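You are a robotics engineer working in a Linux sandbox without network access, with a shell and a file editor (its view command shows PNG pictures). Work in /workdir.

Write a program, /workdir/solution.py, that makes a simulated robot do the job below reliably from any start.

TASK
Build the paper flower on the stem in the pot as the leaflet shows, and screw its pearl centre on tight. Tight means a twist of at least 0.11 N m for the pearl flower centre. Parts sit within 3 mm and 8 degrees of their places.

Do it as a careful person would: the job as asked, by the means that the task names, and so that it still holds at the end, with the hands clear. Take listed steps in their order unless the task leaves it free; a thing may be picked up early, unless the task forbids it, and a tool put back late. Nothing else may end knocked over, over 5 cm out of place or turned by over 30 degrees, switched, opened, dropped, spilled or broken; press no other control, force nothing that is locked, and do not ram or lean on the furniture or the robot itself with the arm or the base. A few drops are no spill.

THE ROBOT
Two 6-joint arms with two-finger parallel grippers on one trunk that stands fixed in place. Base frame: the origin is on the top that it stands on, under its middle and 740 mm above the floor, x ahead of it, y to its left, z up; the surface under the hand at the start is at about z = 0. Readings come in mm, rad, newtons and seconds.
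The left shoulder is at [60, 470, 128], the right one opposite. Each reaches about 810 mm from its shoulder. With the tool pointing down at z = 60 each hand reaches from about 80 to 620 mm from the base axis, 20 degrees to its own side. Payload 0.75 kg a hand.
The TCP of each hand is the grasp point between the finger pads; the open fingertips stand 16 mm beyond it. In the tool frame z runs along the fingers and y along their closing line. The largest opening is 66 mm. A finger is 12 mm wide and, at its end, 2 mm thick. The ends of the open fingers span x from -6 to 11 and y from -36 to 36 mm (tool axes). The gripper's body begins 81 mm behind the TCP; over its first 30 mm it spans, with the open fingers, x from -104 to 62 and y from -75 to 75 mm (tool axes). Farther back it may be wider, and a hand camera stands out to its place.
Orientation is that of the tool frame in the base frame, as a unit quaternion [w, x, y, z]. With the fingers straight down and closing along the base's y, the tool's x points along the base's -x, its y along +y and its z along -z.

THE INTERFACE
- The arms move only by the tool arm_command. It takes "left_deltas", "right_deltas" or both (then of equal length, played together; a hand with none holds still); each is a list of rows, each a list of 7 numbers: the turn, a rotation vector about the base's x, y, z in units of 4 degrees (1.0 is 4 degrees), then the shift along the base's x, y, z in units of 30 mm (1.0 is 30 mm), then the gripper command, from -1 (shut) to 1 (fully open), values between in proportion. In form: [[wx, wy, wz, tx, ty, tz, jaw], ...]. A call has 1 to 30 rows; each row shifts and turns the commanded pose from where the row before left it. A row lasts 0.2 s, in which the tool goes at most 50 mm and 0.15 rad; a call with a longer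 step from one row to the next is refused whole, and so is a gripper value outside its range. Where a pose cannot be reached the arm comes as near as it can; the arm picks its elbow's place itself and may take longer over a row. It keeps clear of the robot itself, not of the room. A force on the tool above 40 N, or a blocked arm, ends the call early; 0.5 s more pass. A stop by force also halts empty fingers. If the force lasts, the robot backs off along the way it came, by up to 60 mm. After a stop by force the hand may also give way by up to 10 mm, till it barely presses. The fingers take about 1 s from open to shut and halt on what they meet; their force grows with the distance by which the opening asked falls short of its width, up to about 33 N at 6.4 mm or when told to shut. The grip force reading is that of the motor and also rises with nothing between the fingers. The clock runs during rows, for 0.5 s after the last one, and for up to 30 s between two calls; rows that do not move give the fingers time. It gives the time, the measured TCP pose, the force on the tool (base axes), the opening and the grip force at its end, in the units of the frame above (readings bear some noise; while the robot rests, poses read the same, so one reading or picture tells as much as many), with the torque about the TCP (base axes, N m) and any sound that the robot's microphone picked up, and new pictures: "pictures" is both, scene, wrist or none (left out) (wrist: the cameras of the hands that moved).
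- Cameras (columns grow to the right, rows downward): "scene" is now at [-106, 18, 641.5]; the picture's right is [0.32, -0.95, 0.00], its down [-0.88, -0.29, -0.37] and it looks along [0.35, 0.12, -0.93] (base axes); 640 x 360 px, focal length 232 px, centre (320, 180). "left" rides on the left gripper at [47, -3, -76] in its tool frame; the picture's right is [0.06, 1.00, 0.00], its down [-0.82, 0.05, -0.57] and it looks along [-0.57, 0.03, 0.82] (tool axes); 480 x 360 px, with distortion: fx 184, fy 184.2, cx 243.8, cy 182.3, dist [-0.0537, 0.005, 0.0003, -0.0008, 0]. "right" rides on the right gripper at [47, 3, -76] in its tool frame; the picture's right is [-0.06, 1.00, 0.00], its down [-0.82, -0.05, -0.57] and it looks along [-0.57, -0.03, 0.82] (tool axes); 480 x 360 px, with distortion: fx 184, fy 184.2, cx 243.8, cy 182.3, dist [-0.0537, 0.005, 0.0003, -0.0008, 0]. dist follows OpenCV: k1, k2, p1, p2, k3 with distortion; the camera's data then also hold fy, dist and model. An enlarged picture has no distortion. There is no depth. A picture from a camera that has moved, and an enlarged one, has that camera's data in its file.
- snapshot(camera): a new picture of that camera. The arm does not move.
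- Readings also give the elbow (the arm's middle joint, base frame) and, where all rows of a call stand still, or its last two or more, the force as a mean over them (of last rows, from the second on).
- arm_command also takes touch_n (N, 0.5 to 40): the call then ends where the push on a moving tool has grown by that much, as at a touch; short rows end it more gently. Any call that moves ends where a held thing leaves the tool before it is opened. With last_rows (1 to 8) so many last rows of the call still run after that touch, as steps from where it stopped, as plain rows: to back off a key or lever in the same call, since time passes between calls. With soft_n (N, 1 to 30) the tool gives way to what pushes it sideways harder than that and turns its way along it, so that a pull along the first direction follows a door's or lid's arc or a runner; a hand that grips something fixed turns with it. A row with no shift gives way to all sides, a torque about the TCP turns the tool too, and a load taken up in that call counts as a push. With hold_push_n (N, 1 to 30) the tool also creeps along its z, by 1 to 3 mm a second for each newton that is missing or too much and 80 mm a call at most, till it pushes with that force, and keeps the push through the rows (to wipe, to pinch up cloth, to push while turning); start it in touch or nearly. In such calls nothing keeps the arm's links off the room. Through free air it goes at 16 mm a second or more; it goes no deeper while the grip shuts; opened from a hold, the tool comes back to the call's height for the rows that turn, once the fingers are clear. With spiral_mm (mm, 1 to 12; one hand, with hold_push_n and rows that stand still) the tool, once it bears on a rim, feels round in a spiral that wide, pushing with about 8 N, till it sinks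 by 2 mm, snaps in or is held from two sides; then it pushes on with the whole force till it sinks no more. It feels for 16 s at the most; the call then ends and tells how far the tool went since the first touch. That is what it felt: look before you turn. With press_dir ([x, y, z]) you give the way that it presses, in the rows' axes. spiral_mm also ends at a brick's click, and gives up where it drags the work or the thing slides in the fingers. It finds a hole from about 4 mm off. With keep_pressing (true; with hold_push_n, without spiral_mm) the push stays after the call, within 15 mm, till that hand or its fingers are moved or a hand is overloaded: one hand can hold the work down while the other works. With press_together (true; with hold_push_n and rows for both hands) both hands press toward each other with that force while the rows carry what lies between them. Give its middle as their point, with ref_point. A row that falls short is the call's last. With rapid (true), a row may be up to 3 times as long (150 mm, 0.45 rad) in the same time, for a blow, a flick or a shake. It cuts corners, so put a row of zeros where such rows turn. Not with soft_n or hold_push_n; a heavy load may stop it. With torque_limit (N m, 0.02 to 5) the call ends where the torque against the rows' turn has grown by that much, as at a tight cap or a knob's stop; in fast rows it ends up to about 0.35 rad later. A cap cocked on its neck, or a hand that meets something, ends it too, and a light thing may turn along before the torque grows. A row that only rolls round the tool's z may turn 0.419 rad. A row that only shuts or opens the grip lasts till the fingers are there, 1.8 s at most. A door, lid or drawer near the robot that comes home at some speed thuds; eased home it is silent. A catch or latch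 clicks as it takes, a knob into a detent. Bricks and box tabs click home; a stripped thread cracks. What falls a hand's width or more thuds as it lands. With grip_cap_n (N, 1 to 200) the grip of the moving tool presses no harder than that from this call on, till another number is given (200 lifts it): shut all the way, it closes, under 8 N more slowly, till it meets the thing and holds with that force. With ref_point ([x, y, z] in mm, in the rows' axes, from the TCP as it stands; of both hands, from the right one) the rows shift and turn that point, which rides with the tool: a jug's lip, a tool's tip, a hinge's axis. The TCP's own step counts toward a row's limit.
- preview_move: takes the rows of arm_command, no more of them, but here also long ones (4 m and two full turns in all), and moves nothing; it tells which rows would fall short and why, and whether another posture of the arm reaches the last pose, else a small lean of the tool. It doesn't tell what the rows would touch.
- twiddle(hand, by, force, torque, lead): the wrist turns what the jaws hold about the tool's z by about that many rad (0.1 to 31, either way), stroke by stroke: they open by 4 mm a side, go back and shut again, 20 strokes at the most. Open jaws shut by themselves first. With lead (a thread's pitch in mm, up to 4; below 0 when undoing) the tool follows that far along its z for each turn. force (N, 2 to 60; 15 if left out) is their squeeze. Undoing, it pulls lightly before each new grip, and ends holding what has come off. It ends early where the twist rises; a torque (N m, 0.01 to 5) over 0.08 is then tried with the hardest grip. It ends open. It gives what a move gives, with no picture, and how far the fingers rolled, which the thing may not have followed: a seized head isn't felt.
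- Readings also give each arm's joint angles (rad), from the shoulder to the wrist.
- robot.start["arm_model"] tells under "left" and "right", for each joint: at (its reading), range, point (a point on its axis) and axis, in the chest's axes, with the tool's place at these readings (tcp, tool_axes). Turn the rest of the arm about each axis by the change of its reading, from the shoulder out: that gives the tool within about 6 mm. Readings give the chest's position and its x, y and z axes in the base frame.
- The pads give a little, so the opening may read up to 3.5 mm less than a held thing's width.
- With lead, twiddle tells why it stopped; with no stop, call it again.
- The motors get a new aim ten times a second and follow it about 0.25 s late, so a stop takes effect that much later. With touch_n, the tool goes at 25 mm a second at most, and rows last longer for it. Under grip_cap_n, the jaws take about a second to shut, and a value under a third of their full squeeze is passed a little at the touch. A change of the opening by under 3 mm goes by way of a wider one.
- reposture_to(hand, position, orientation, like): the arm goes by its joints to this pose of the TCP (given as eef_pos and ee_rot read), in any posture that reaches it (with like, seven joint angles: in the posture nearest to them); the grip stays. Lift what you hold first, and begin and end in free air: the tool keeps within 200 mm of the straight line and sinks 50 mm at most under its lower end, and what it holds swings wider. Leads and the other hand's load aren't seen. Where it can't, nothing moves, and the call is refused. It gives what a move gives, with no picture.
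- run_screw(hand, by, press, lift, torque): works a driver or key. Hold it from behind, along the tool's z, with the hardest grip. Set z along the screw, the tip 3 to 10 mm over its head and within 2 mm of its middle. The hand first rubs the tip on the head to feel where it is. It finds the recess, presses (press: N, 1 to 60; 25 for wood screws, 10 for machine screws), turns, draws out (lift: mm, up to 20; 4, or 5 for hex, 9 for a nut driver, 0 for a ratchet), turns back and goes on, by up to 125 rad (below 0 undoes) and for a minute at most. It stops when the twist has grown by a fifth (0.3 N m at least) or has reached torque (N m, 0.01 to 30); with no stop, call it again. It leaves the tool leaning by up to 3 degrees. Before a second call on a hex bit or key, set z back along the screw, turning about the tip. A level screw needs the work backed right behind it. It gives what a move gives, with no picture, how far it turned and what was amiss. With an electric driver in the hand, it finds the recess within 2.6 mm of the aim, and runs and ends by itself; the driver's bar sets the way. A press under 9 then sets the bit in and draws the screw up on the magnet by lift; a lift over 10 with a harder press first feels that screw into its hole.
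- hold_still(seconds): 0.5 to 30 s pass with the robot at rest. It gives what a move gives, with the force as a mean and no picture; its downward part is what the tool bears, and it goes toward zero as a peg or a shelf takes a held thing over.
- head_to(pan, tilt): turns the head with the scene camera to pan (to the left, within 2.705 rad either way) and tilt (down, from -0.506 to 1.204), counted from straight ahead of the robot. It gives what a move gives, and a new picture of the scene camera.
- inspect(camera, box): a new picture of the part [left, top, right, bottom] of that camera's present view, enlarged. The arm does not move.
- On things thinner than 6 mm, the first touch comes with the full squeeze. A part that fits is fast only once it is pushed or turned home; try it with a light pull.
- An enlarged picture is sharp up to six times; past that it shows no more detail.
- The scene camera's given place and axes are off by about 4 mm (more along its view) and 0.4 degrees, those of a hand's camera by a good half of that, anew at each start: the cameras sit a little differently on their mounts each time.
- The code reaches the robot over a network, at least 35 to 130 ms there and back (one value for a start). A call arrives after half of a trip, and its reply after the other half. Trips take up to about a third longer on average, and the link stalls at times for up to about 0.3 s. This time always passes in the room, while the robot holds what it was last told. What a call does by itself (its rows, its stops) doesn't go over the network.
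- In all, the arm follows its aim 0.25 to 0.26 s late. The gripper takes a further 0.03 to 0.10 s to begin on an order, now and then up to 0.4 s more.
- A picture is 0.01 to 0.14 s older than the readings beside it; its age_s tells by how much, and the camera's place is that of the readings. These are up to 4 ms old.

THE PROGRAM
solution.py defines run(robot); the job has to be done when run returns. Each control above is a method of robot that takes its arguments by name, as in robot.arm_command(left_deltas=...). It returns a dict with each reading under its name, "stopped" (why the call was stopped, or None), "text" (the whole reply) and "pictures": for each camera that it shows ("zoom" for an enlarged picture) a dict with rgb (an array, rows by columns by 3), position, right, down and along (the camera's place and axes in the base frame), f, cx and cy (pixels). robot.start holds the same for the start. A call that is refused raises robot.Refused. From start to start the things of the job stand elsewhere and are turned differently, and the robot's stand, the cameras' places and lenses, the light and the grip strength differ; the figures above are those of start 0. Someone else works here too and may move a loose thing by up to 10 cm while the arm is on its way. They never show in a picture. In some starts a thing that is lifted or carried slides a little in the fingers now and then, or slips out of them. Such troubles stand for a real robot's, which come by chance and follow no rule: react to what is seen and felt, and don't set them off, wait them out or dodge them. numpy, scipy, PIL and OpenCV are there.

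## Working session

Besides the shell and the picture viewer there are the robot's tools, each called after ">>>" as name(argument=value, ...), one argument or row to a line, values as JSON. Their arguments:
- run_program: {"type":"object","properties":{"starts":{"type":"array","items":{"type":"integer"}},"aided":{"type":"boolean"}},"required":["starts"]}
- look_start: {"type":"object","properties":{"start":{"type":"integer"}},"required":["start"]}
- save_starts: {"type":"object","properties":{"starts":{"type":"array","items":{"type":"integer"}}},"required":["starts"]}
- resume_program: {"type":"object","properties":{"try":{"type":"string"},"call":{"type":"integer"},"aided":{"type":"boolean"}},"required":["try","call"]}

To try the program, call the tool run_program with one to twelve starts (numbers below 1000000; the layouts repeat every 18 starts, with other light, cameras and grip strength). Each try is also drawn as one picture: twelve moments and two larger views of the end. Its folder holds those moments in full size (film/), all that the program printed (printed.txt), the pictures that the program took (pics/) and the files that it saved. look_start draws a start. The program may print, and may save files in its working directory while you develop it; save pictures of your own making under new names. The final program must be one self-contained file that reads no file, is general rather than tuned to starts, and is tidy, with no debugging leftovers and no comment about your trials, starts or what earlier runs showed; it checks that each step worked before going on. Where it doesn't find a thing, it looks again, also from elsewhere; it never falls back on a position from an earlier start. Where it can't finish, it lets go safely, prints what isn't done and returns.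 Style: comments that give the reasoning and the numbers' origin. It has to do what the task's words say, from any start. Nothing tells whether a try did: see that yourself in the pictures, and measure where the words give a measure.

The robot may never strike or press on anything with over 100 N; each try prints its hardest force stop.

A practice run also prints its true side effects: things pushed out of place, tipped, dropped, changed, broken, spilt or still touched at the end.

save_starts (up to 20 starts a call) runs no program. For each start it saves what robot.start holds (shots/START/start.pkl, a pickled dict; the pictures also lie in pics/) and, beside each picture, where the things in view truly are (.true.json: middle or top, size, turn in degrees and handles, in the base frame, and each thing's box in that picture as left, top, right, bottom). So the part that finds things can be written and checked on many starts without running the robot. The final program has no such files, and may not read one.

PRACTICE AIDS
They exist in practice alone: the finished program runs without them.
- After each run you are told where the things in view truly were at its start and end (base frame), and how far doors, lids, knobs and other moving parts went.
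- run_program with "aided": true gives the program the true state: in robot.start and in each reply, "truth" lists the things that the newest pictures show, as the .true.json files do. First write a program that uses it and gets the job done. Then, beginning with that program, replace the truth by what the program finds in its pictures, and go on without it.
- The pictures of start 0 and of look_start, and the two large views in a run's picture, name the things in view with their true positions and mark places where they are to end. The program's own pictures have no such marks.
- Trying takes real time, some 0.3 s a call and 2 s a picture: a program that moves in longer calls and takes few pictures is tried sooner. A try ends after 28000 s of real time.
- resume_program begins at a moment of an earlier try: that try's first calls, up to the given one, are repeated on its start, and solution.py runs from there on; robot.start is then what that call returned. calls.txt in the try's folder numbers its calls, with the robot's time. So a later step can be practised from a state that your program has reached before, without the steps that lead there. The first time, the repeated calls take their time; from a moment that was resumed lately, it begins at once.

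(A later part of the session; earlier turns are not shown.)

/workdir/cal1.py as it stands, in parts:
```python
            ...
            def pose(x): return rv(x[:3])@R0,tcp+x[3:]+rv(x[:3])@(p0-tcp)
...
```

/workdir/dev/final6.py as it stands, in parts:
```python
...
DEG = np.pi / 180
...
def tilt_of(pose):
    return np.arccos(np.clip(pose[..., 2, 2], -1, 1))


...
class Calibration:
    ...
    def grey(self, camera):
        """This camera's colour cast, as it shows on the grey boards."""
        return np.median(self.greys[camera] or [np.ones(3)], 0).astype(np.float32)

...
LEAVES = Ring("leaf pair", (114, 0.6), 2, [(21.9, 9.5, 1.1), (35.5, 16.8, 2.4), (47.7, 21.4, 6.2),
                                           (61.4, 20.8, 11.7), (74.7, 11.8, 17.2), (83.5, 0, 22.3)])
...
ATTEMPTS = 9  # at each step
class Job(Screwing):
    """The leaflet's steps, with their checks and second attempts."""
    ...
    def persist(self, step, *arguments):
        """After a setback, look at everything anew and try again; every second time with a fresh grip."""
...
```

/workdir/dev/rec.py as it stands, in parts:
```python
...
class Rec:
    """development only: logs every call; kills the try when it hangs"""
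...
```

View /workdir/m_end.png

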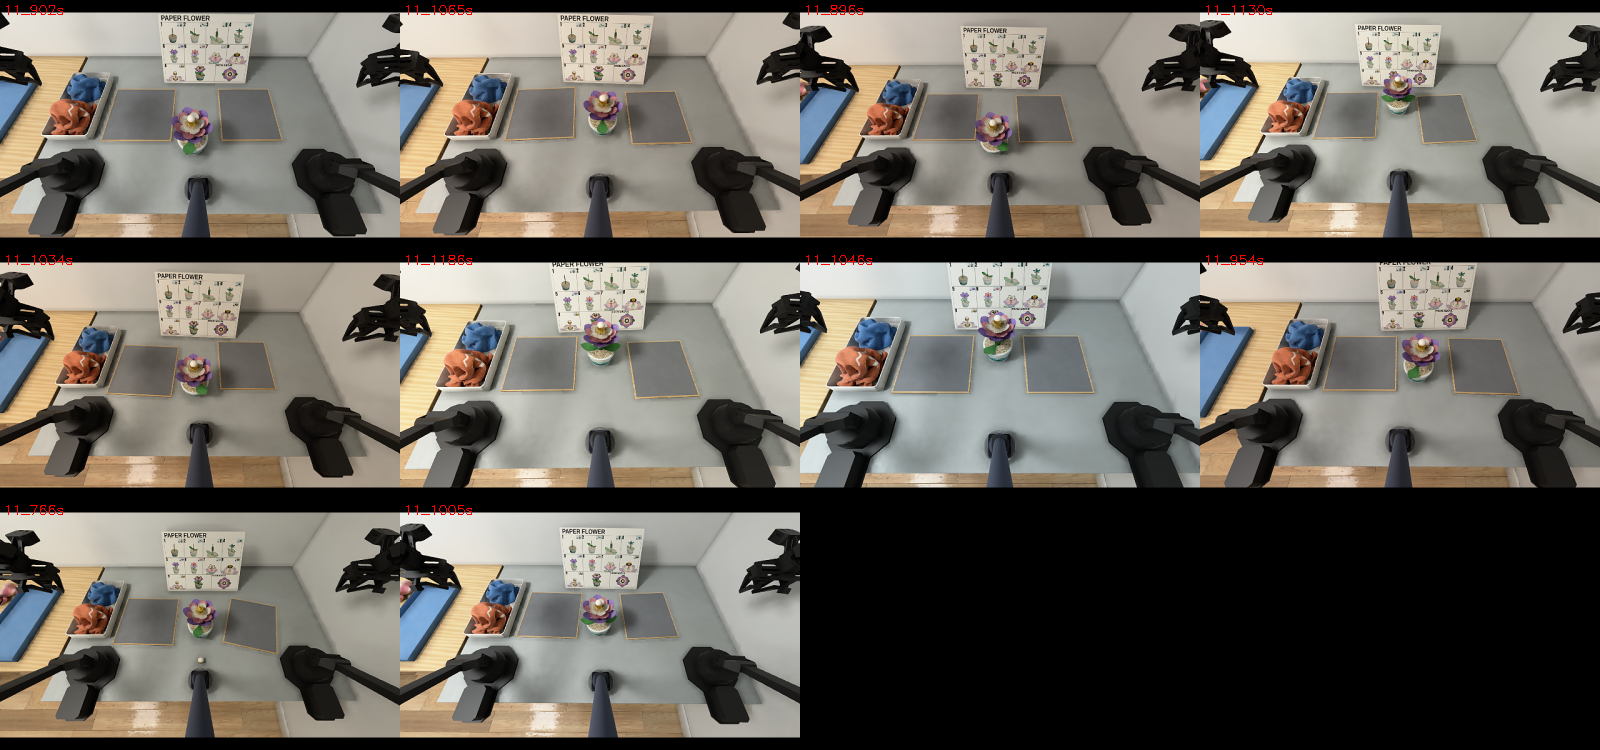

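```bash
cd /workdir && P=runs/084_start119/pics; ./py mont.py m_119.png 4 400 $P/078_zoom.png $P/081_zoom.png $P/100_zoom.png $P/119_zoom.png $P/138_zoom.png $P/141_zoom.png $P/142_zoom.png $P/144_zoom.png; grep -n "inspect" runs/084_start119/calls.txt | grep -v scene | cut -c1-150 | head -24; cat src/45_held.py; cat src/80_job.py; cat dev/offline.py | head -60
```

```text
4:4 9.8 s inspect
6:6 13.9 s inspect
27:27 58.4 s inspect
47:47 97.8 s inspect
48:48 98.1 s inspect
49:49 98.2 s inspect
50:50 98.2 s inspect
51:51 98.3 s inspect
52:52 98.7 s inspect
53:53 98.8 s inspect
54:54 100.0 s inspect
55:55 100.8 s inspect
56:56 101.3 s inspect
57:57 102.0 s inspect
58:58 102.7 s inspect
59:59 104.2 s inspect
60:60 104.8 s inspect
61:61 105.6 s inspect
62:62 105.8 s inspect
63:63 107.3 s inspect
65:65 113.9 s inspect
68:68 122.9 s inspect
69:69 123.2 s inspect
70:70 123.2 s inspect


# ------------------------------------------------------------------------------------------------
# A held part, seen down its hole by the hand's own camera
# ------------------------------------------------------------------------------------------------

def window(view, *outlines, margin=0):
    """1 for the pixels inside all of these convex outlines, and margin pixels beyond."""
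    mask = np.ones(view.rgb.shape[:2], np.uint8)
    for points in outlines:
        hull = cv2.convexHull(np.round(view.project(points) * 16).astype(np.int32))
        mask &= cv2.fillConvexPoly(np.zeros_like(mask), hull, 1, shift=4)
    return (cv2.dilate if margin > 0 else cv2.erode)(mask, disc(abs(margin))).astype(np.float32)


def slide(view, field, stencil, centre, reach):
    """Slide a stencil, drawn for a thing at centre, up to reach (mm) across the view: best score and centre."""
    scale = view.scale(centre)
    slack = int(reach * scale)
    padded = cv2.copyMakeBorder(field, *[slack] * 4, cv2.BORDER_CONSTANT)
    _, score, _, best = cv2.minMaxLoc(cv2.matchTemplate(padded, stencil, cv2.TM_CCORR))
    return score, centre + view.pose[:3, :2] @ (np.array(best) - slack) / scale


def edge_field(view):
    """Anything may lie behind a held part, so an edge may have either sign. Squaring the gradient,
    as a complex number, keeps its line and drops its sign. Its size levels off at 1."""
    down, right = np.gradient(blur(np.log(view.rgb + 25), 2.0), axis=(0, 1))
    squared = ((right + 1j * down) ** 2).sum(-1)
    squared /= abs(squared) + 0.012 ** 2
    return np.dstack([squared.real, squared.imag]).astype(np.float32)


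def slide_lines(view, field, pose, lines, reach):
    """Find these lines near their pose: the share of them that shows, and the pose's origin there."""
    pixels, ahead = (view.project(apply(pose, np.concatenate(points))) for points in list(zip(*lines))[:2])
    normals, shown = (outward(pixels, ahead) @ [1, 1j]) ** 2, view.inside(pixels)
    stencil = np.zeros_like(field)
    np.add.at(stencil, tuple(np.round(pixels[shown]).astype(int).T[::-1]), np.c_[normals.real, normals.imag][shown])
    return slide(view, field, stencil / len(pixels), pose[:3, 3], reach)


def slide_in_depth(view, field, pose, lines, depths, reach):
    """The same, trying them so much farther from the eye: their size tells how far off they are."""
    ray = unit(pose[:3, 3] - view.eye)
    return max((slide_lines(view, field, shift(*ray * depth) @ pose, lines, reach) for depth in depths),
               key=lambda fit: fit[0])


def circles(*radii):
    return [rim(radius, 0, int(30 * radius), ANY, 0) for radius in radii]


def sight_hub(view, part, pose):
    """The upper face tells by its size how far off the part is; the hole's lower edge tells its axis."""
    height = part.height - 0.6  # its edges are chamfered
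    field, face = edge_field(view), pose @ shift(z=height)
    for depths, reach in ((np.arange(-4, 10, 1.0), 8), (np.arange(-0.6, 0.7, 0.3), 0.5)):
        upper, face[:3, 3] = slide_in_depth(view, field, face, circles(part.radius, HOLE), depths, reach)
    margin = -0.2 if part is SLEEVE else 0.3  # the sleeve's far end is faint, and the near edge would outshine it
    hole = window(view, apply(face, circle(HOLE + margin, 0, 48)))
    lower, bottom = slide_lines(view, field * hole[..., None], face @ shift(z=-height), circles(HOLE), 1 + height / 6)
    lower /= max(sample(hole, view.project(bottom + circle(HOLE, 0, 48) @ face[:3, :3].T)).mean(), 0.35)  # may show
    tipping = motion([*np.cross(face[:3, 2], unit(face[:3, 3] - bottom)) @ face[:3, :3], 0, 0, 0])
    return Sighting(face @ tipping @ shift(z=-height), min(upper, lower), view)


def sight_tip(view, part, pose, thread, foot):
    """Where the stem's foot is, by the brass that shows through the hole. None if too little does."""
    hole = window(view, *(apply(pose, circle(HOLE, z, 48)) for z in (0, part.height)), margin=-2)
    # The flat top counts little: it mirrors the colour of the part above it.
    stencil = window(view, foot + thread.corners) - 0.8 * window(view, foot + circle(3, STEM_TOP, 48))
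    score, tip = slide(view, (view.layer(SHADED_BRASS) - 0.45) * hole, stencil, foot + UP * STEM_TOP, 9)
    return tip - UP * STEM_TOP if score > view.scale(tip) ** 2 else None  # two square millimetres of brass


def sight_pearl(view, pose, reach):
    """The pearl from close by. Its dome tells where it is; its band, how it leans and is turned."""
    dome = outline_of(PEARL, pose, view)[-1:]
    _, origin = slide_in_depth(view, edge_field(view), pose, dome, np.arange(-7.5, 8, 1.5), reach)
    pose = shift(*origin - pose[:3, 3]) @ pose
    fits = [fit_outline([view], Uncoloured(PEARL), pose @ turn(2, yaw), [0.05, 0.05, 0.1, 1, 1, 1.5], (1.2, 0.6, 0.3))
            for yaw in np.array([0, -10, 10]) * DEG]
    return max(fits, key=lambda fit: fit.quality)


def triangulate(views, centre, radius, reach):
    """The centre of a level circle that shows within reach of this one in all views."""
    shares, across = [], []
    for view in views:
        depths = np.linspace(-reach, reach, 7)
        share, point = slide_in_depth(view, edge_field(view), shift(*centre), circles(radius), depths, reach)
        ray = unit(point - view.eye)
        shares.append(share)
        across.append(np.eye(3) - np.outer(ray, ray))
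    centre = np.linalg.solve(sum(across), sum(flatten @ view.eye for flatten, view in zip(across, views)))
    stray = max(norm(flatten @ (centre - view.eye)) for flatten, view in zip(across, views))
    return Sighting(shift(*centre), np.median(shares) * (stray < 1), views[0])


# ------------------------------------------------------------------------------------------------
# The job
# ------------------------------------------------------------------------------------------------

ALLOWED_TURN = 8 * DEG  # by the task
MISTURN = 4.5 * DEG  # more is corrected; the rest is left for the camera's error and the drag of tightening
ATTEMPTS = 9  # at each step


class Job(Screwing):
    """The leaflet's steps, with their checks and second attempts."""

    def __init__(self, robot):
        super().__init__(robot)
        self.troubles = (Setback, robot.Refused, np.linalg.LinAlgError)
        self.tight = False

    def square_up(self):
        """See that the topmost part is in its place. A ring that is turned wrongly is turned right."""
        part = self.survey.stack[-1]
        for last_look in (False, False, True):
            self.withdraw()
            pose = self.survey.check_stack()
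            if last_look or part not in TURNS or abs(self.misturn(part, pose)) < MISTURN:
                break
            self.empty_hands()
            self.align(part, pose)

    def put_on(self, part):
        """One step of the leaflet. It can be begun again from wherever a setback has left it."""
        survey = self.survey
        for missing in PARTS[len(survey.stack):PARTS.index(part)]:
            self.put_on(missing)
        if part not in survey.stack:
            if part in survey.handled and CALYX in survey.stack:
                self.fetch(part)
                self.square_up()  # a dropped part may brush the flower as it falls, and as it is lifted again
            arm = self.fetch(part)
            yaw = self.bring_to_stem(arm)
            if part is PEARL:
                self.start_pearl(arm, yaw)
                survey.stack.append(part)
                # The thread has to take hold before the fingers let go.
                angle = room_to_turn(arm, arm.tool, (arm.tool @ arm.hold)[:3, 3])
                self.drive(arm, self.stroke_path(arm, angle, RUN_DOWN))
            else:
                self.thread_on(arm, yaw)
                survey.stack.append(part)
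                self.let_down(arm, yaw)
        self.square_up()
        if part is PEARL:
            met = self.screw_on()
            print(f"The wrist felt a twist of at least {met.twist:.2f} N m on the pearl, "
                  f"and the pot turned along by {met.follow / DEG:.0f} degrees.")
            self.tight = True

    def empty_hands(self):
        self.withdraw()
        for arm in self.arms:
            if arm.held:
                self.put_down(arm)
                self.survey.stand_back()

    def persist(self, step, *arguments):
        """After a setback, look at everything anew and try again; every second time with a fresh grip."""
        for attempt in range(ATTEMPTS):
            try:
                if attempt:
                    self.withdraw()
                    if self.survey.pot is not None:
                        self.survey.take_stock()
                    if attempt % 2 == 0:
                        self.empty_hands()
                return step(*arguments)
            except self.troubles as trouble:
                print(f"Setback: {trouble}.")
                for arm in self.arms:
                    arm.mishaps.append(arm.q)
        raise Setback(f"{ATTEMPTS} attempts have failed")

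    def build(self):
        self.persist(self.survey.calibrate)
        self.persist(self.survey.take_stock)
        for part in PARTS:
            if part in (LEAVES, PURPLE):
                self.persist(self.make_room, part)
            self.persist(self.put_on, part)
        self.persist(self.withdraw)

    def flaws(self):
        """A last look at the finished flower: tightening drags the rings round a little. The calyx is hidden by now."""
        self.survey.check_stack()
        for ring in (PURPLE, PINK, WHITE):
            sighting = self.survey.examine("scene", ring, self.survey.pot)
            if sighting and abs(self.misturn(ring, sighting.pose)) > ALLOWED_TURN:
                yield f"the {ring.name} is turned by {self.misturn(ring, sighting.pose) / DEG:.0f} degrees"

    def give_up(self):
        for part in PARTS[len(self.survey.stack):]:
            print(f"Not done: the {part.name} is not on the stem.")
        if not self.tight:
            print("Not done: the pearl is not screwed tight.")
        for _ in range(3):
            try:
                return self.empty_hands()
            except self.troubles as trouble:
                print(f"The hands are not clear yet: {trouble}.")


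def run(robot):
    job = Job(robot)
    try:
        job.build()
        flaws = "; ".join(job.flaws())
        print(f"Not done: {flaws}." if flaws else "Done: all eight parts are on the stem, and the pearl is tight.")
    except job.troubles as trouble:
        print(f"Giving up: {trouble}.")
        job.give_up()
from lib import *
class FakeEyes:
    """serves saved scene zooms: the one that shows the points largest"""
    def __init__(s,V): s.V=[v for v in V if v.camera=='scene'];s.n=0
    def zoom(s,cam,pts):
        pts=np.array(pts,float);s.n+=1
        ok=[v for v in s.V if v.inside(v.project(pts),-25).mean()>.7]
        return max(ok,key=lambda v:v.f[0]) if ok else max(s.V,key=lambda v:v.inside(v.project(pts),-5).mean())
    def zoom_on(s,cam,c,r): return s.zoom(cam,c+circle(r*.5,0,8))
if __name__=='__main__':
 for n in sys.argv[1:]:
  L,cal,index=loadrun(n);T=truth(L)
  cal=Calibration(L[0][2]);v=views(L,cal,'scene')[1];cal.find_boards(v);cal.add(v);V=views(L,cal)
  room=Room();room.boxes=np.r_[WALLS,NEIGHBOUR+[0,cal.board_poses()[0][1,3],0]];E=FakeEyes(V);S=Survey(E,cal,room);S.overview=V[1:5];t0=time.time()
  E.zoom,z=(lambda *a:V[0]),E.zoom;S.find_leaflet();E.zoom=z;c=T['flower leaflet'];P=shift(*c['centre'][:2])@turn(2,(c['yaw']+90)*DEG)@shift(-98)@LEAFLET_STAND
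  print(n,'leaflet',(room.leaflet-P)[:2,3].round(),rotvec(room.leaflet@inverse(P))[2].round(2),end=' ')
  S.find_pot();print('pot',(S.pot-T['weighted flower pot']['centre'])[:2].round(),end=' | ')
  for name,p in NAMES.items():
    E.n=0;s=S.search(S.overview,p)
    if not s: print(p.name,'NOT FOUND',end=' | ');continue
    S.note_part(p,s.pose);print(p.name[:4],E.n,f"{s.quality:.2f} d{norm((S.places[p]-T[name]['centre'])[:2]):.0f} t{tilt_of(s.pose)/DEG:.0f}/{T[name]['tilt']}",end=' | ')
  print(round(time.time()-t0),'s',flush=True)
```

View /workdir/m_119.png

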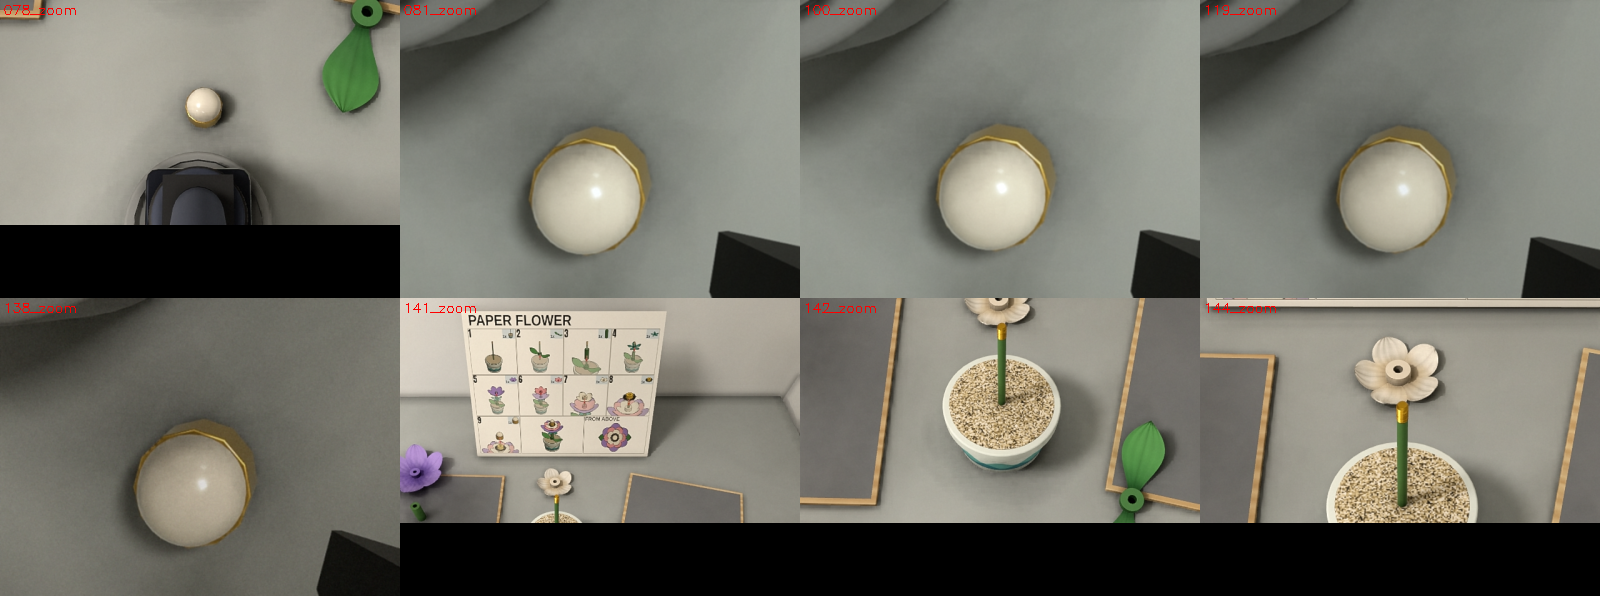

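```bash
cd /workdir && cat src/40_shapes.py; cat b.sh; cat dev/rec.py
```

```text
# ------------------------------------------------------------------------------------------------
# The things of the job, and how their poses are read from pictures.
# Sizes and colours (hue in degrees, saturation) were measured in close-up pictures.
# ------------------------------------------------------------------------------------------------

GREEN, CREAM, GRAVEL = (104, 0.5), (38, 0.1), (40, 0.13)
GOLD, BRASS, SHADED_BRASS = (43, 0.65), (41, 1.1), (43, 0.9)
HOLE = 4.53  # radius of the hole in every hub
STEM_RADIUS, STEM_TOP, THREAD_LENGTH = 4.0, 198.0, 15.5
STEM_FLAT = 2.8  # radius of the stem's flat top, inside its chamfer
POT_RADIUS, SOIL_RADIUS, SOIL_TOP = 60.0, 54.0, 71.0
FALLEN = 45 * DEG  # a part that tilts by more lies on its side or on its head

# A piece of outline: points, points just ahead of them (anticlockwise round the inside, as the eye
# sees it), the inside's colour (None: brighter than outside), and how true the model is there (mm).
Line = namedtuple("Line", "points ahead colour spread")
Sighting = namedtuple("Sighting", "pose quality view")


def rim(radius, z, count, colour, spread, sense=1):
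    points = circle(radius, z, count)
    return Line(points, apply(turn(2, 0.01 * sense), points), colour, spread)


def piece(line, keep):
    return line._replace(points=line.points[keep], ahead=line.ahead[keep])


def silhouette(corners, eye, count, colour, spread):
    """The outline of a convex body, given by points of its surface."""
    rays = corners - eye
    along = unit(rays.mean(0))
    right = unit(np.cross(along, [0.3, 0.5, 0.1]))
    flat = 1000 * rays @ np.array([right, np.cross(right, along)]).T / (rays @ along)[:, None]
    loop = cv2.convexHull(flat.astype(np.float32), returnPoints=False)[:, 0]
    loop = np.r_[loop, loop[0]]
    way = np.r_[0, np.cumsum(norm(np.diff(flat[loop], axis=0), axis=1))]
    points, ahead = (np.array([np.interp((np.arange(count) + lead) * way[-1] / count, way, values)
                               for values in corners[loop].T]).T for lead in (0.4, 0.45))
    return Line(points, ahead, colour, spread)


def lathe(profile, count=48):
    """Points of a round body, from pairs of radius and height."""
    return np.concatenate([circle(radius, z, count) for radius, z in profile])


def tilts(angle, count):
    """Tilts by that angle toward so many sides."""
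    return [turn(2, heading) @ turn(1, angle) @ turn(2, -heading) for heading in np.arange(count) * 2 * np.pi / count]


class Part:
    """A loose part. Its own z runs up its hole, from the lower face."""

    radius = height = 12.0  # of the hub, by which it is held
    fold = 1  # it looks the same so many times in a turn
    cell = 1.2  # grain of the coarse search (mm)

    def __init__(self, name, colour, span):
        self.name, self.colour, self.span = name, colour, span

    @property
    def middle(self):
        return UP * self.height / 2

    def breadth(self, hold):
        """Its width between the fingers."""
        return 2 * self.radius

    def balls_at(self, pose):
        """Its bulk, for keeping clear of things."""
        centres = apply(pose, self.balls[:, :3])
        return np.concatenate([centres, np.zeros_like(centres[..., :1]) + self.balls[:, 3:]], -1)

    def lying(self, attitude):
        """Its pose, so turned, on a level surface through the origin."""
        lowest = apply(attitude, lathe([(self.radius, 0), (self.radius, self.height)]) - self.middle)[:, 2].min()
        return shift(z=-lowest) @ attitude @ shift(*-self.middle)

    def end_face(self, eye):
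        """Hole and edge of the end that shows."""
        z, sense = (self.height, 1) if eye[2] > self.height / 2 else (0, -1)
        if abs(unit(eye - UP * z)[2]) < 0.3:
            return []
        return [rim(HOLE, z, 32, None, 0.1, -sense), rim(self.radius, z, 48, None, 0.1, sense)]


class Ring(Part):
    """A hub with leaves or petals. edge: points (outward, sideways, up) along one side of a petal, to its tip."""

    def __init__(self, name, colour, fold, edge):
        super().__init__(name, colour, edge[-1][0])
        self.fold, self.cell = fold, 1.0 + self.span / 80
        spline, shares = CubicSpline(np.linspace(0, 1, len(edge)), edge), np.linspace(0.05, 0.92, 48 // fold)
        spokes = turn(2, np.arange(fold) * 2 * np.pi / fold)
        self.petals = [apply(spokes, np.r_[spline(shares - lead), spline(shares + lead) * [1, -1, 1]]).reshape(-1, 3)
                       for lead in (0, 0.01)]
        outward, width, up = max(edge, key=lambda point: point[1])
        blades = apply(spokes, [[outward, 0, up / 2], [self.span - 0.8 * width, 0, up / 2]]).reshape(-1, 3)
        self.balls = np.r_[[[0, 0, 4, 14]], np.c_[blades, np.full(2 * fold, width)]]

    def breadth(self, hold):
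        return 2 * (self.span if hold[2, 2] > 0.5 else self.radius)  # upside down, its petals cover the hub

    def lines(self, eye):
        points, ahead = self.petals if eye[2] > 0 else self.petals[::-1]
        return self.end_face(eye) + [Line(points, ahead, self.colour, 1.0)]  # petals differ by a millimetre or two

    def attitudes(self):
        return [lean @ turn(2, yaw) for lean in [np.eye(4), turn(0, np.pi)] + tilts(16 * DEG, 6)
                for yaw in np.arange(0, 360 / self.fold, 10) * DEG]


class Sleeve(Part):
    radius, height, fold = 10.0, 45.0, 360
    balls = np.array([[0, 0, z, 13] for z in (8, 22, 37)], float)

    def lines(self, eye):
        face = self.end_face(eye)  # it is brighter than the wall, but not than the bench behind it
        return (face[:1] + [piece(edge, edge.points[:, :2] @ eye[:2] > 200) for edge in face[1:]]
                + [silhouette(lathe([(10, 0), (10, 45)]), eye, 70, self.colour, 0.2)])

    def attitudes(self):
        return [np.eye(4)] + tilts(15 * DEG, 6) + tilts(90 * DEG, 24)[:12]


class Pearl(Part):
    """A white dome on a twelve-sided gold band. Its y runs across two of the flats."""

    radius, height, fold, cell = 13.5, 13.6, 12, 0.8
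    balls = np.array([[0, 0, 10, 17]], float)
    BAND = apply(turn(2, 15 * DEG), lathe([(13.2, 0), (14, 0.8), (14, height)], 12))
    DOME = lathe([(12.8 * np.cos(angle), 14.2 + 11 * np.sin(angle)) for angle in np.arange(0, 90, 6) * DEG], 64)

    def lines(self, eye):
        whole = silhouette(np.r_[self.BAND, self.DOME], eye, 110, GOLD, 0.12)
        on_band = whole.points[:, 2] < self.height + 0.1
        if eye[2] > self.height:
            return [piece(whole, on_band), silhouette(self.DOME, eye, 90, None, 0.12)]
        return [piece(whole, on_band), piece(whole._replace(colour=None), ~on_band)]

    def attitudes(self):
        return [np.eye(4), turn(2, 15 * DEG)] + tilts(20 * DEG, 8) + tilts(90 * DEG, 16)


class Uncoloured:
    """A shape against a background that may have any colour, also its own."""

    def __init__(self, shape):
        self.shape, self.middle = shape, shape.middle

    def lines(self, eye):
        return [line._replace(colour=ANY) for line in self.shape.lines(eye)]


class Covered:
    """A ring whose hub is hidden by what sits on it."""

    def __init__(self, ring):
        self.ring, self.middle, self.cell = ring, ring.middle, ring.cell

    def lines(self, eye):
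        return self.ring.lines(eye)[-1:]


class Fingers:
    """The ends of the two black fingers in tool axes, as their own hand's camera sees them."""

    middle = FINGERTIPS
    CORNERS = np.array([[11, 7.6, 3.4], [8.8, 1.6, 15.4], [8.8, 0, 15.4], [-1.3, 0, 15.4], [-3, 0.4, 3.4]])

    def __init__(self, width):
        self.width = width

    def lines(self, eye):
        along = np.r_[np.linspace(0.1, 0.9, 8), 1.5, np.linspace(2.1, 2.9, 10), np.linspace(3.1, 3.5, 4)]
        return [Line(*((np.array([np.interp(along - lead * side, range(5), values) for values in self.CORNERS.T]).T
                        + [0, self.width / 2, 0]) * [1, side, 1] for lead in (0, 0.01)), None, 0.1) for side in (1, -1)]


class Thread:
    """The brass end of the stem, down to whatever is stacked round it. The origin is at the foot of the pot."""

    middle, cell, span = UP * (STEM_TOP - 6), 0.5, 14.0

    def __init__(self, stack_top=SOIL_TOP):
        bottom = max(stack_top, STEM_TOP - THREAD_LENGTH)
        self.corners = lathe([(3.8, bottom), (3.8, STEM_TOP - 1.8), (STEM_FLAT, STEM_TOP)])

    def lines(self, eye):
        return [silhouette(self.corners, eye, 60, BRASS, 0.15)]


class Pot:
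    """Known by its gravel and its stem."""

    name, colour, span, cell, middle = "pot", GRAVEL, SOIL_RADIUS, 1.8, UP * SOIL_TOP

    def lines(self, eye):
        shaft = lathe([(STEM_RADIUS, SOIL_TOP + 60), (STEM_RADIUS, STEM_TOP - THREAD_LENGTH)])
        return [rim(SOIL_RADIUS, SOIL_TOP, 90, GRAVEL, 0.8), silhouette(shaft, eye, 40, GREEN, 0.4),
                silhouette(Thread().corners, eye, 20, BRASS, 0.4)]


POT = Pot()
LEAVES = Ring("leaf pair", (114, 0.6), 2, [(21.9, 9.5, 1.1), (35.5, 16.8, 2.4), (47.7, 21.4, 6.2),
                                           (61.4, 20.8, 11.7), (74.7, 11.8, 17.2), (83.5, 0, 22.3)])
SLEEVE = Sleeve("sleeve", GREEN, 16.0)
CALYX = Ring("calyx", (170, 0.65), 5, [(19, 7.5, 1.1), (25, 10, 1.2), (31.5, 11.8, 1.9),
                                       (38.1, 10.5, 3.4), (43.6, 6.5, 4.9), (49.2, 0, 6.8)])
PURPLE = Ring("purple ring", (-97, 0.4), 6, [(46, 25.5, 11.4), (51.2, 25.1, 15.1), (59.4, 21.9, 19.7),
                                             (67.3, 15, 24.3), (71.6, 6.7, 26.8), (72.7, 0, 28.2)])
PINK = Ring("pink ring", (-5, 0.45), 6, [(37.5, 20.5, 8.1), (43.4, 19.6, 11.5), (48.2, 17.2, 14.3),
                                         (51.8, 13.8, 16.6), (55.4, 8.8, 18.9), (57.9, 0, 20.8)])
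WHITE = Ring("white ring", CREAM, 5, [(26.2, 17.8, 3), (31.5, 17, 5.8), (35.2, 15.1, 8),
                                      (38, 12.3, 9.8), (40.7, 7.5, 11.8), (42.2, 0, 12.8)])
STAMENS = Ring("stamen ring", (44, 0.75), 12, [(21.2, 5.7, 3.3), (21.8, 2.9, 3.3), (22, 0, 3.3)])
STAMENS.fold = 360  # those twelve arcs make a plain circle
PEARL = Pearl("pearl", CREAM, 14.0)
PARTS = (LEAVES, SLEEVE, CALYX, PURPLE, PINK, WHITE, STAMENS, PEARL)  # the leaflet's steps 2 to 9


def upright(part, pose):
    """The same pose without the tilt that a part on the stem cannot have; its upper face is what was seen best."""
    return shift(*apply(pose, UP * part.height) - UP * part.height) @ turn(2, yaw_of(pose))


def outline_of(shape, pose, view):
    return [line for line in shape.lines(apply(inverse(pose), view.eye)) if len(line.points)]


def outward(pixels, ahead):
    return unit(ahead - pixels)[:, ::-1] * [-1, 1]


def coarse_search(view, shape, poses, reach):
    """Slide each of these poses up to reach across a level plan of the view. Best first."""
    centre, cell = apply(poses[0], shape.middle), shape.cell

    def on_plan(pose, points):
        level = view.on_level(view.project(apply(pose, points)), centre[2])
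        return np.clip(level - centre, -200, 200)[:, :2] / cell  # a ray near the horizon meets the plan very far off

    outlines = [[(line.colour, on_plan(pose, line.points), on_plan(pose, line.ahead))
                 for line in outline_of(shape, pose, view)] for pose in poses]
    size = int(max(abs(points).max() for outline in outlines for _, points, _ in outline)) + 4
    slack = int(reach / cell)
    steps = np.arange(-size - slack, size + slack + 1) * cell
    pixels = view.project(centre + np.stack(np.meshgrid(steps, steps, 0, indexing="ij"), -1)[:, :, 0])
    plans = {colour: blur(sample(view.layer(colour), np.clip(pixels, 0, view.size - 1)), 0.8)
             for colour in {colour for outline in outlines for colour, _, _ in outline}}
    found = []
    for pose, outline in zip(poses, outlines):
        stencils = {colour: np.zeros((2 * size + 1,) * 2, np.float32) for colour, _, _ in outline}
        for colour, points, ahead in outline:
            for side in (-1, 1):  # a plan is a picture's mirror image, so outward() points inward here
                cells = np.round(points + 1.5 * side * outward(points, ahead)).astype(int) + size
                np.add.at(stencils[colour], tuple(cells.T), side * (0.6 if colour is None else 1))
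        scores = sum(cv2.matchTemplate(plans[colour], stencil, cv2.TM_CCORR) for colour, stencil in stencils.items())
        _, score, _, (j, i) = cv2.minMaxLoc(scores)
        count = sum(len(points) for _, points, _ in outline)
        step = cell * (view.eye - apply(pose, shape.middle))[2] / (view.eye - centre)[2]
        found.append(Sighting(shift((i - slack) * step, (j - slack) * step) @ pose, score / count, view))
    return sorted(found, key=lambda sighting: -sighting.quality)


def find_edges(view, line, pose, offset, reach):
    """For each point of a line, the strongest edge across it: pixels, normals, and which were found."""
    pixels, ahead = (view.project(apply(pose, points)) + offset for points in line[:2])
    normals, layer = outward(pixels, ahead), view.layer(line.colour)
    profiles = sample(layer, pixels[:, None] + normals[:, None] * np.arange(-reach - 1, reach + 2.0)[:, None])
    nearness = 1 - 0.5 * np.linspace(-1, 1, 2 * reach + 1) ** 2
    drops = profiles[:, :-2] - profiles[:, 2:]
    places, heights = peaks((norm(drops, axis=2) if line.colour == ANY else drops) * nearness)
    edges = pixels + normals * (places - reach)[:, None]
    hidden = (sample(view.black, pixels - 4 * normals) > 0.5) | ~view.inside(pixels, reach + 2)
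    return edges, normals, (heights > (0.035 if line.colour in (None, ANY) else 0.15)) & ~hidden, hidden


def fit_outline(views, shape, pose, spread, reaches=(2.5, 1.2, 0.6)):
    """Refine a pose by the edges in some views. spread: how far it may have to turn about, and shift along,
    the base's axes. The quality is the share of the unhidden outline that lies on an edge."""
    pivot = shift(*apply(pose, shape.middle))
    scales = [view.scale(pivot[:3, 3]) for view in views]
    # Each further view may lie a little aside of the first, since the calibration is not perfect.
    aside = [1e-3] + [4 if view.camera != views[0].camera else 0.05 for view in views[1:]]
    spread = np.r_[spread, np.repeat(np.multiply(aside, scales), 2)]
    x = np.zeros(len(spread))

    def posed(x):
        return pivot @ motion(x[:6]) @ inverse(pivot) @ pose

    def misses(x):
        now = posed(x)
        return np.concatenate([((view.project(apply(now, points)) + offset - edges) * normals).sum(1)
                               for view, offset, (points, edges, normals) in zip(views, x[6:].reshape(-1, 2), matches)])

    for reach in reaches:
        matches, shown, total = [], 0, 0
        for view, scale, offset in zip(views, scales, x[6:].reshape(-1, 2)):
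            pieces = []
            for line in outline_of(shape, posed(x), view):
                span = int(max(reach, 2.5 * line.spread) * scale) + 2
                edges, normals, found, hidden = find_edges(view, line, posed(x), offset, span)
                sigma = norm([line.spread * scale, (reach - reaches[-1]) * scale / 4, 0.3])
                pieces.append([line.points[found], edges[found], normals[found] / sigma])
                shown, total = shown + (~hidden).sum(), total + len(hidden)
            matches.append([np.concatenate(column) for column in zip(*pieces)])
        x, _ = robust_fit(misses, x, spread, 4)
    return Sighting(posed(x), (abs(misses(x)) < 2).sum() / max(shown, 0.4 * total), views[0])


def recognise(view, shape, poses, reach, spread):
    """The best fit near any of these poses. A fallen thing is the less likely reading of a picture."""
    fits = [fit_outline([view], shape, guess.pose, spread) for guess in coarse_search(view, shape, poses, reach)[:4]]
    return max(fits, key=lambda fit: fit.quality - 0.04 * (tilt_of(fit.pose) > FALLEN))


def blobs(views, shape, grid, allowed, count):
    """Points of a level grid round which the views show a patch of the shape's colour and size."""
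    width = 0.65 * shape.span / norm(grid[1, 0] - grid[0, 0])
    plan = np.zeros(grid.shape[:2], np.float32)
    for view in views:
        pixels = view.project(grid)
        shown = view.inside(pixels, 1) & (sample(cv2.dilate(view.black, disc(1)), pixels) == 0)
        values = np.where(shown, sample(view.layer(shape.colour), pixels), 99)
        ground = cv2.morphologyEx(values, cv2.MORPH_OPEN, disc(2 * width))
        plan = np.maximum(plan, np.clip(values - ground, 0, 1) * shown * allowed)
    response = blur(plan, width) - blur(plan, 2 * width)
    for _ in range(count):
        _, height, _, (j, i) = cv2.minMaxLoc(response)
        if height > 0.04:
            yield grid[i, j]
        response[norm(grid - grid[i, j], axis=-1) < 1.2 * shape.span + 10] = 0
#!/bin/bash
cd /workdir; cat dev/rec.py src/*.py dev/trace.py dev/$1.py > solution.py; python -m py_compile solution.py; date
import pickle as _pk, threading as _th, time as _tm, os as _os, sys as _sys, faulthandler as _fh
class Rec:
    """development only: logs every call; kills the try when it hangs"""
    def __init__(s,robot,limit=900):
        s._r=robot; s.start=robot.start; s.Refused=robot.Refused; s.f=open('log.pkl','wb'); s.n=0; s.t0=_tm.time(); s.limit=limit
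        s._log('start',{},robot.start)
    def _log(s,name,kw,r):
        _fh.dump_traceback_later(150,exit=True,file=_sys.__stderr__)
        if _tm.time()-s.t0>s.limit: print('WATCHDOG',flush=True); _os._exit(3)
        d={k:v for k,v in r.items() if k!='pictures'}; d['wall']=_tm.time()-s.t0
        d['pictures']={c:{a:b for a,b in p.items() if a!='rgb'} for c,p in r.get('pictures',{}).items()}
        _pk.dump((name,kw,d),s.f); s.f.flush(); s.last=r
    def __getattr__(s,name):
        fn=getattr(s._r,name)
        def w(**kw):
            r=fn(**kw); s.n+=1; s._log(name,kw,r); return r
        return w
```

```bash
cd /workdir; cat runs/084_start119/pics/081_zoom.json; cat runs/084_start119/pics/078_zoom.json; grep -n "class View" -A62 src/*.py | cut -d- -f3- | cut -c1-130; grep -n "^SURE\|^LOOSE\|^PERCHED" src/*.py; sed -n '/def search/,/def find_leaflet/p' src/50_survey.py | head -130; cat lib.py | head -30; cat dev/foot.py; cat dev/res.py
```

```text
{"position": [65.5, 37.1, 163.2], "right": [0.4385, 0.8458, -0.3039], "down": [0.826, -0.246, 0.5071], "along": [0.3542, -0.4734, -0.8066], "f": 745.4, "cx": 127.1, "cy": 461.0, "age_s": 0.029}{"position": [-93.0, 0.1, 650.2], "right": [0.0014, -1.0, 0.0], "down": [-0.8681, -0.0012, -0.4964], "along": [0.4964, 0.0007, -0.8681], "f": 1372.4, "cx": 317.0, "cy": -166.9, "age_s": 0.036}src/20_calib.py:55:class View:
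    """A picture with its lens. Its pose follows the calibration as that improves."""

    def __init__(self, picture, camera, calibration):
        self.camera, self.calibration = camera, calibration
        self.rgb = np.asarray(picture["rgb"], np.float32)
        self.size = np.array(self.rgb.shape[1::-1])
        self.f = np.array([picture["f"], picture.get("fy", picture["f"])])
        self.centre = np.array([picture["cx"], picture["cy"]]) - 0.5  # pixel middles are whole numbers here
        self.dist = np.array(picture.get("dist", np.zeros(5)), float)
        self.read = read_pose(picture)
        self.layers = {}
        if camera in HANDS:
            self.q = calibration.chains[camera].solve(self.read @ inverse(calibration.mounts[camera]))
        self.pose = calibration.camera_poses([self])[0]

    @property
    def eye(self):
        return self.pose[:3, 3]

    def to_pixels(self, local):
        """Pixels of points given in the camera's own axes."""
        xy = np.clip(local[..., :2] / np.maximum(local[..., 2:], 1.0), -3, 3)
        if self.dist.any():
            k1, k2, p1, p2, _ = self.dist
            r2 = (xy ** 2).sum(-1, keepdims=True)
            xy = xy * (1 + k1 * r2 + k2 * r2 ** 2 + 2 * xy @ [[p2], [p1]]) + r2 * [p2, p1]
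        return xy * self.f + self.centre

    def project(self, points, pose=None):
        return self.to_pixels(apply(inverse(self.pose if pose is None else pose), points))

    def rays(self, pixels):
        xy = (np.asarray(pixels, float) - self.centre) / self.f
        xy = cv2.undistortPoints(xy.reshape(-1, 1, 2), np.eye(3), self.dist).reshape(xy.shape)
        return unit(xy @ self.pose[:3, :2].T + self.pose[:3, 2])

    def on_level(self, pixels, z):
        rays = self.rays(pixels)
        return self.eye + rays * (z - self.eye[2]) / np.minimum(rays[..., 2:], -1e-3)

    def scale(self, point):
        """Pixels per millimetre at that point."""
        return self.f[0] / max((point - self.eye) @ self.pose[:3, 2], 30.0)

    def inside(self, pixels, margin=0):
        return ((pixels >= margin) & (pixels <= self.size - 1 - margin)).all(-1)

    @cached_property
    def chroma(self):
        """Colour as a complex number: its angle is the hue, its size the saturation."""
        rgb = blur(self.rgb, 0.8)
        level = rgb.mean(2) + 12
        fading = np.minimum(130 / level, 1)[..., None]  # a cast shows less in the highlights
        red, green, blue = np.moveaxis(rgb / self.calibration.grey(self.camera) ** fading, -1, 0)
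        return (red - (green + blue) / 2 + 0.866j * (green - blue)) / level

    @cached_property
    def black(self):
        """Where the robot's own black parts may be."""
        return ((blur(self.rgb.max(2), 0.8) < 55) & (abs(self.chroma) < 0.25)).astype(np.float32)

    def layer(self, colour):
src/50_survey.py:7:SURE = 0.55  # least quality of a fit: true ones have 0.7 and more, chance gives under 0.45
src/50_survey.py:8:SURE_ON_STEM = 0.42  # petals hide one another, and make a poor background
src/50_survey.py:9:LOOSE = [0.2, 0.2, 0.2, 5, 5, 3]  # spreads (see fit_outline) for a thing that lies about,
src/50_survey.py:10:PERCHED = [0.2, 0.2, 0.2, 8, 8, 0.5]  # for one that lies at a given height,
    def search(self, views, shape):
        """Examine the likeliest places in these views, best first."""
        loose = shape is not POT and shape not in self.stack
        grid = level_grid(apply(self.guesses(shape, np.zeros(3))[0][0], shape.middle)[2])
        spots = np.concatenate([grid, np.zeros_like(grid[..., :1])], -1)[..., None, :]
        allowed = self.room.gap(spots, (*HANDS, shape) if loose else (*HANDS, *self.room.things)) > -3
        ranked, points = [], list(blobs(views, shape, grid, allowed, 6))
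        if not loose and self.pot is not None:  # what lies on a ring spoils its patch of colour
            points += list(self.pot + circle(75, grid[0, 0, 2], 7))
        for point in points:
            view = min(views, key=lambda view: abs(view.project(point) / view.size - 0.5).max())
            ranked.append(coarse_search(view, shape, self.guesses(shape, point)[0], 15 + shape.span / 2)[0])
        for guess in sorted(ranked, key=lambda guess: -guess.quality)[:3]:
            sighting = guess.quality > 0.15 and self.examine(guess.view.camera, shape, apply(guess.pose, shape.middle))
            if sighting:
                return sighting
        return None

    def look_at(self, arm, target, distance, slant, count=3):
        """Bring a hand's camera to that distance from the target, slant degrees (from, to) off the vertical.
        Of count random clear postures it takes the nearest. Tells whether it got there."""
        first, second = turn(2, self.random.uniform(-np.pi, np.pi, (2, 200)))
        tools = (shift(*target) @ first @ turn(1, self.random.uniform(*slant, 200) * DEG) @ second
                 @ shift(z=distance) @ turn(1, np.pi) @ shift(*-self.calibration.mount(arm.hand)[:3, 3]))
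        postures = arm.joints_for(tools)
        postures = postures[arm.clearance(postures) > 25][:count]
        try:
            arm.travel(min(postures, key=lambda q: norm(q - arm.q), default=arm.q))
        except Setback:
            return False
        return len(postures) > 0

    def may_have_fallen(self, shape):
        return shape in self.handled and shape not in self.stack

    def sight_perched(self, camera, part):
        """A part that was dropped may lean on the pot, or have landed on the soil, on the leaves or in the topmost
        petals. There it may lean on the stem, so steeply that only a hand's camera can make it out."""
        levels = [SOIL_TOP, SOIL_TOP + 14] + [seat_of(part) + z for z in (0, 14, 28) if CALYX in self.stack]
        leans, spread = tilts(35 * DEG, 8), PERCHED
        if camera in HANDS:
            levels, leans, spread = [BOARD_TOP] + levels, leans + tilts(55 * DEG, 12) + tilts(75 * DEG, 16), LOOSE
        attitudes = part.attitudes() + [lean @ attitude for lean in leans for attitude in part.attitudes()
                                        if tilt_of(attitude) < DEG]
        view = self.eyes.zoom_on(camera, self.pot + UP * (levels[0] + levels[-1]) / 2, POT_RADIUS + part.span + 20)
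        sightings = [recognise(view, part, [shift(*self.pot + UP * z) @ part.lying(attitude) for attitude in attitudes],
                               POT_RADIUS + part.span * (z < SOIL_TOP), spread) for z in levels]
        return max(sightings, key=lambda sighting: sighting.quality)

    def sight_from_two_sides(self, part):
        """The head and the hands look at the flower till two of their pictures agree on where a dropped part is."""
        sightings = [self.sight_perched("scene", part)]
        for arm in 5 * list(self.room.arms.values()):
            if self.look_at(arm, self.pot + UP * seat_of(part), 260, (20, 50), 1):
                sightings.append(self.sight_perched(arm.hand, part))
                self.stand_back()
            good = [each for each in sightings if each.quality > 0.6]  # so much a rough fit of a ring's edge can have
            for pair in itertools.combinations(sorted(good, key=lambda each: -each.quality), 2):
                sighting = crossing(part, *pair)
                if sighting:
                    return sighting
        return None

    def glance(self, shape, last):
        """The head looks where the thing last was, then all over the bench, and on the flower."""
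        sighting = last is not None and self.examine("scene", shape, last) or self.search(self.bench_views(), shape)
        if self.may_have_fallen(shape):
            perched = self.sight_perched("scene", shape)
            if perched.quality > (sighting.quality if sighting else SURE):
                return perched
        return sighting

    def find(self, shape, last):
        """If the head does not see the thing on the bench, the hands look for it: on the flower, then all round."""
        sighting = self.glance(shape, last)
        if self.may_have_fallen(shape) and not (sighting and apply(sighting.pose, shape.middle)[2] < SOIL_TOP):
            sighting = self.sight_from_two_sides(shape)
        spots = [[x, y, 0] for x in (440, 150) for y in (-20, -280, 260)]
        for spot in np.array(([] if last is None else [last] * 2) + spots, float):
            if sighting:
                break
            arm = self.room.arms["left" if spot[1] > 0 else "right"]
            if self.look_at(arm, spot * [1, 1, 0], 330, (0, 30)):
                sighting = self.search([self.eyes.snapshot(arm.hand)], shape)
            self.stand_back()
        if not sighting:
            raise Setback(f"the {shape.name} is nowhere to be seen")
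        return sighting

    def find_part(self, part):
        sighting = self.find(part, self.places.get(part))
        self.note_part(part, sighting.pose)
        return sighting

    def note_part(self, part, pose):
        self.places[part] = apply(pose, part.middle)
        self.room.things[part] = np.array([[x, y, radius, 0, z + radius] for x, y, z, radius in part.balls_at(pose)])

    @property
    def thread(self):
        return Thread(seat_of(PARTS[len(self.stack)]))

    def find_pot(self):
        """By the widest ring of petals on it or, before there is one, by its gravel. While the brass end
        of the stem stands out from what is round it, that tells the place best."""
        marker = PURPLE if PURPLE in self.stack else CALYX if CALYX in self.stack else POT
        try:
            self.note_pot(self.find(marker, self.pot).pose[:3, 3])
        except Setback:  # a dropped ring may cover it, while the leaves show that the pot has not moved
            if not (self.stack and self.sight_leaves()):
                raise
        if STAMENS not in self.stack:
            view = self.eyes.zoom_on("scene", self.pot + Thread.middle, 25)
            end = recognise(view, self.thread, [shift(*self.pot)], 9, [1e-4] * 3 + [2, 2, 0.01])
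            if end.quality > SURE:
                self.note_pot(end.pose[:3, 3])
        if self.stack:
            self.sight_leaves()
            self.note_pot(self.pot)

    def sight_leaves(self):
        """Note which way they point, and tell whether they show. Once petals hide half of their outline, that is up
        to 4 degrees off. From then on, the gravel tells how far the pot has turned since they showed in full."""
        view = self.eyes.zoom_on("scene", self.pot + UP * (SOIL_TOP + 10), LEAVES.span + 10)
        poses, _ = self.guesses(LEAVES, self.pot)
        leaves = recognise(view, Covered(LEAVES), poses, 4, [1e-4, 1e-4, 0.2, 0.5, 0.5, 0.01])
        shown = leaves.quality > 0.3
        if shown:
            self.leaf_yaw += wrap(yaw_of(leaves.pose) - self.leaf_yaw, np.pi)
        if PURPLE not in self.stack:
import pickle,glob,sys,json,time,os
for _f in sorted(glob.glob('/workdir/src/*.py')): exec(compile(open(_f).read(),_f,'exec'))
from mont import mont
np.set_printoptions(precision=2,suppress=True,linewidth=170)
def rundir(n):
    a=str(n).split('.');return glob.glob(f'/workdir/runs/{int(a[0]):03d}_start'+(a[1] if len(a)>1 else '*'))[0]
class Pic(dict):
    def __missing__(s,k):
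        if k=='rgb': return cv2.imread(s['file'])[...,::-1].copy()
        raise KeyError(k)
def load(n):
    d=rundir(n);f=open(d+'/log.pkl','rb');L=[]
    while True:
        try:L.append(pickle.load(f))
        except Exception:break
    for c in('scene','left','right','zoom'):
        fs=sorted(glob.glob(d+f'/pics/*_{c}.png'),key=lambda x:int(os.path.basename(x).split('_')[0]));rs=[(kw,r) for _,kw,r in L if c in r['pictures']]
        if len(fs)!=len(rs): fs=fs[-len(rs):] if len(fs)>len(rs) else [None]*(len(rs)-len(fs))+fs
        for f,(kw,r) in zip(fs,rs): r['pictures'][c]=Pic(r['pictures'][c],file=f,camera=kw.get('camera','scene') if c=='zoom' else c)
    return L
def truth(L):
    T={}
    for x in L:
        for t in x[2].get('truth',[]):T.setdefault(t['name'],t)
    return T
def calib(n,step=1,force=False):
    L=load(n);cal=Calibration(L[0][2]);fn=f'/workdir/dev/cal_{n}.pkl'
    if os.path.exists(fn) and not force: cal.x,cal.boards,cal.covariance=pickle.load(open(fn,'rb'));return cal
    v=View([r for k,_,r in L if k=='head_to'][0]['pictures']['scene'],'scene',cal);cal.find_boards(v);cal.add(v)
    for h in HANDS:
def run(robot):
    robot=_R[0]=Rec(robot,500);job=Job(robot);s=job.survey
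    job.persist(s.calibrate);job.persist(s.take_stock)
    global ATTEMPTS;ATTEMPTS=3
    arm=job.persist(job.fetch,PEARL);print('held',arm.width)
    job.put_down(arm)
def run(robot):
    robot=_R[0]=Rec(robot,2500);job=restore(robot,STATE)
    job.survey.take_stock()
    for part in PARTS[min(len(job.survey.stack),7):UPTO]: job.persist(job.put_on,part)
```

```bash
cd /workdir && cat > dev/p119.py <<'E'
def run(robot):
    robot=_R[0]=Rec(robot,400);job=Job(robot);s=job.survey
    job.persist(s.calibrate);job.persist(s.take_stock)
    global ATTEMPTS,sight_pearl;ATTEMPTS=2
    old=sight_pearl;rec=[]
    def sp(view,pose,reach):
        r=old(view,pose,reach)
        print('pearl',view.camera,'in',pose[:3,3].round(1),round(tilt_of(pose)/DEG,1),'out',r.pose[:3,3].round(1),round(tilt_of(r.pose)/DEG,1),round(r.quality,2))
        rec.append(dict(rgb=view.rgb.astype(np.uint8),f=view.f,centre=view.centre,vpose=view.pose,pose=pose,reach=reach,camera=view.camera,grey=view.calibration.grey(view.camera)))
        _pk.dump(rec,open('pearl.pkl','wb'))
        return r
    sight_pearl=sp
    job.persist(job.make_room,LEAVES)
E
./b.sh p119; sed -n '/def guesses/,/def search/p' src/50_survey.py
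```

```text
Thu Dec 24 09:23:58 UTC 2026
    def guesses(self, shape, point):
        """The poses that the shape may have near this point, and their spread."""
        if shape is POT:
            return [shift(*point[:2])], UPRIGHT
        if shape in self.stack:
            yaws = np.arange(0, 360 / shape.fold, 8) * DEG
            return list(shift(*point[:2], seat_of(shape)) @ turn(2, yaws)), UPRIGHT
        spot = shift(*point[:2], self.calibration.floor(point))
        return [spot @ shape.lying(attitude) for attitude in shape.attitudes()], LOOSE

    def sight(self, camera, shape, point):
        """A close look for the shape near this point."""
        poses, spread = self.guesses(shape, point)
        radius = 130 if shape is POT else 1.2 * shape.span + 25
        view = self.eyes.zoom_on(camera, apply(poses[0], shape.middle), radius)
        shown = Covered(shape) if shape in self.stack[:-1] else shape
        return recognise(view, shown, poses, 15 + shape.span / 3, spread)

    def examine(self, camera, shape, point):
        sighting = self.sight(camera, shape, point)
        return sighting if sighting.quality > (SURE_ON_STEM if shape in self.stack else SURE) else None

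    def search(self, views, shape):
```

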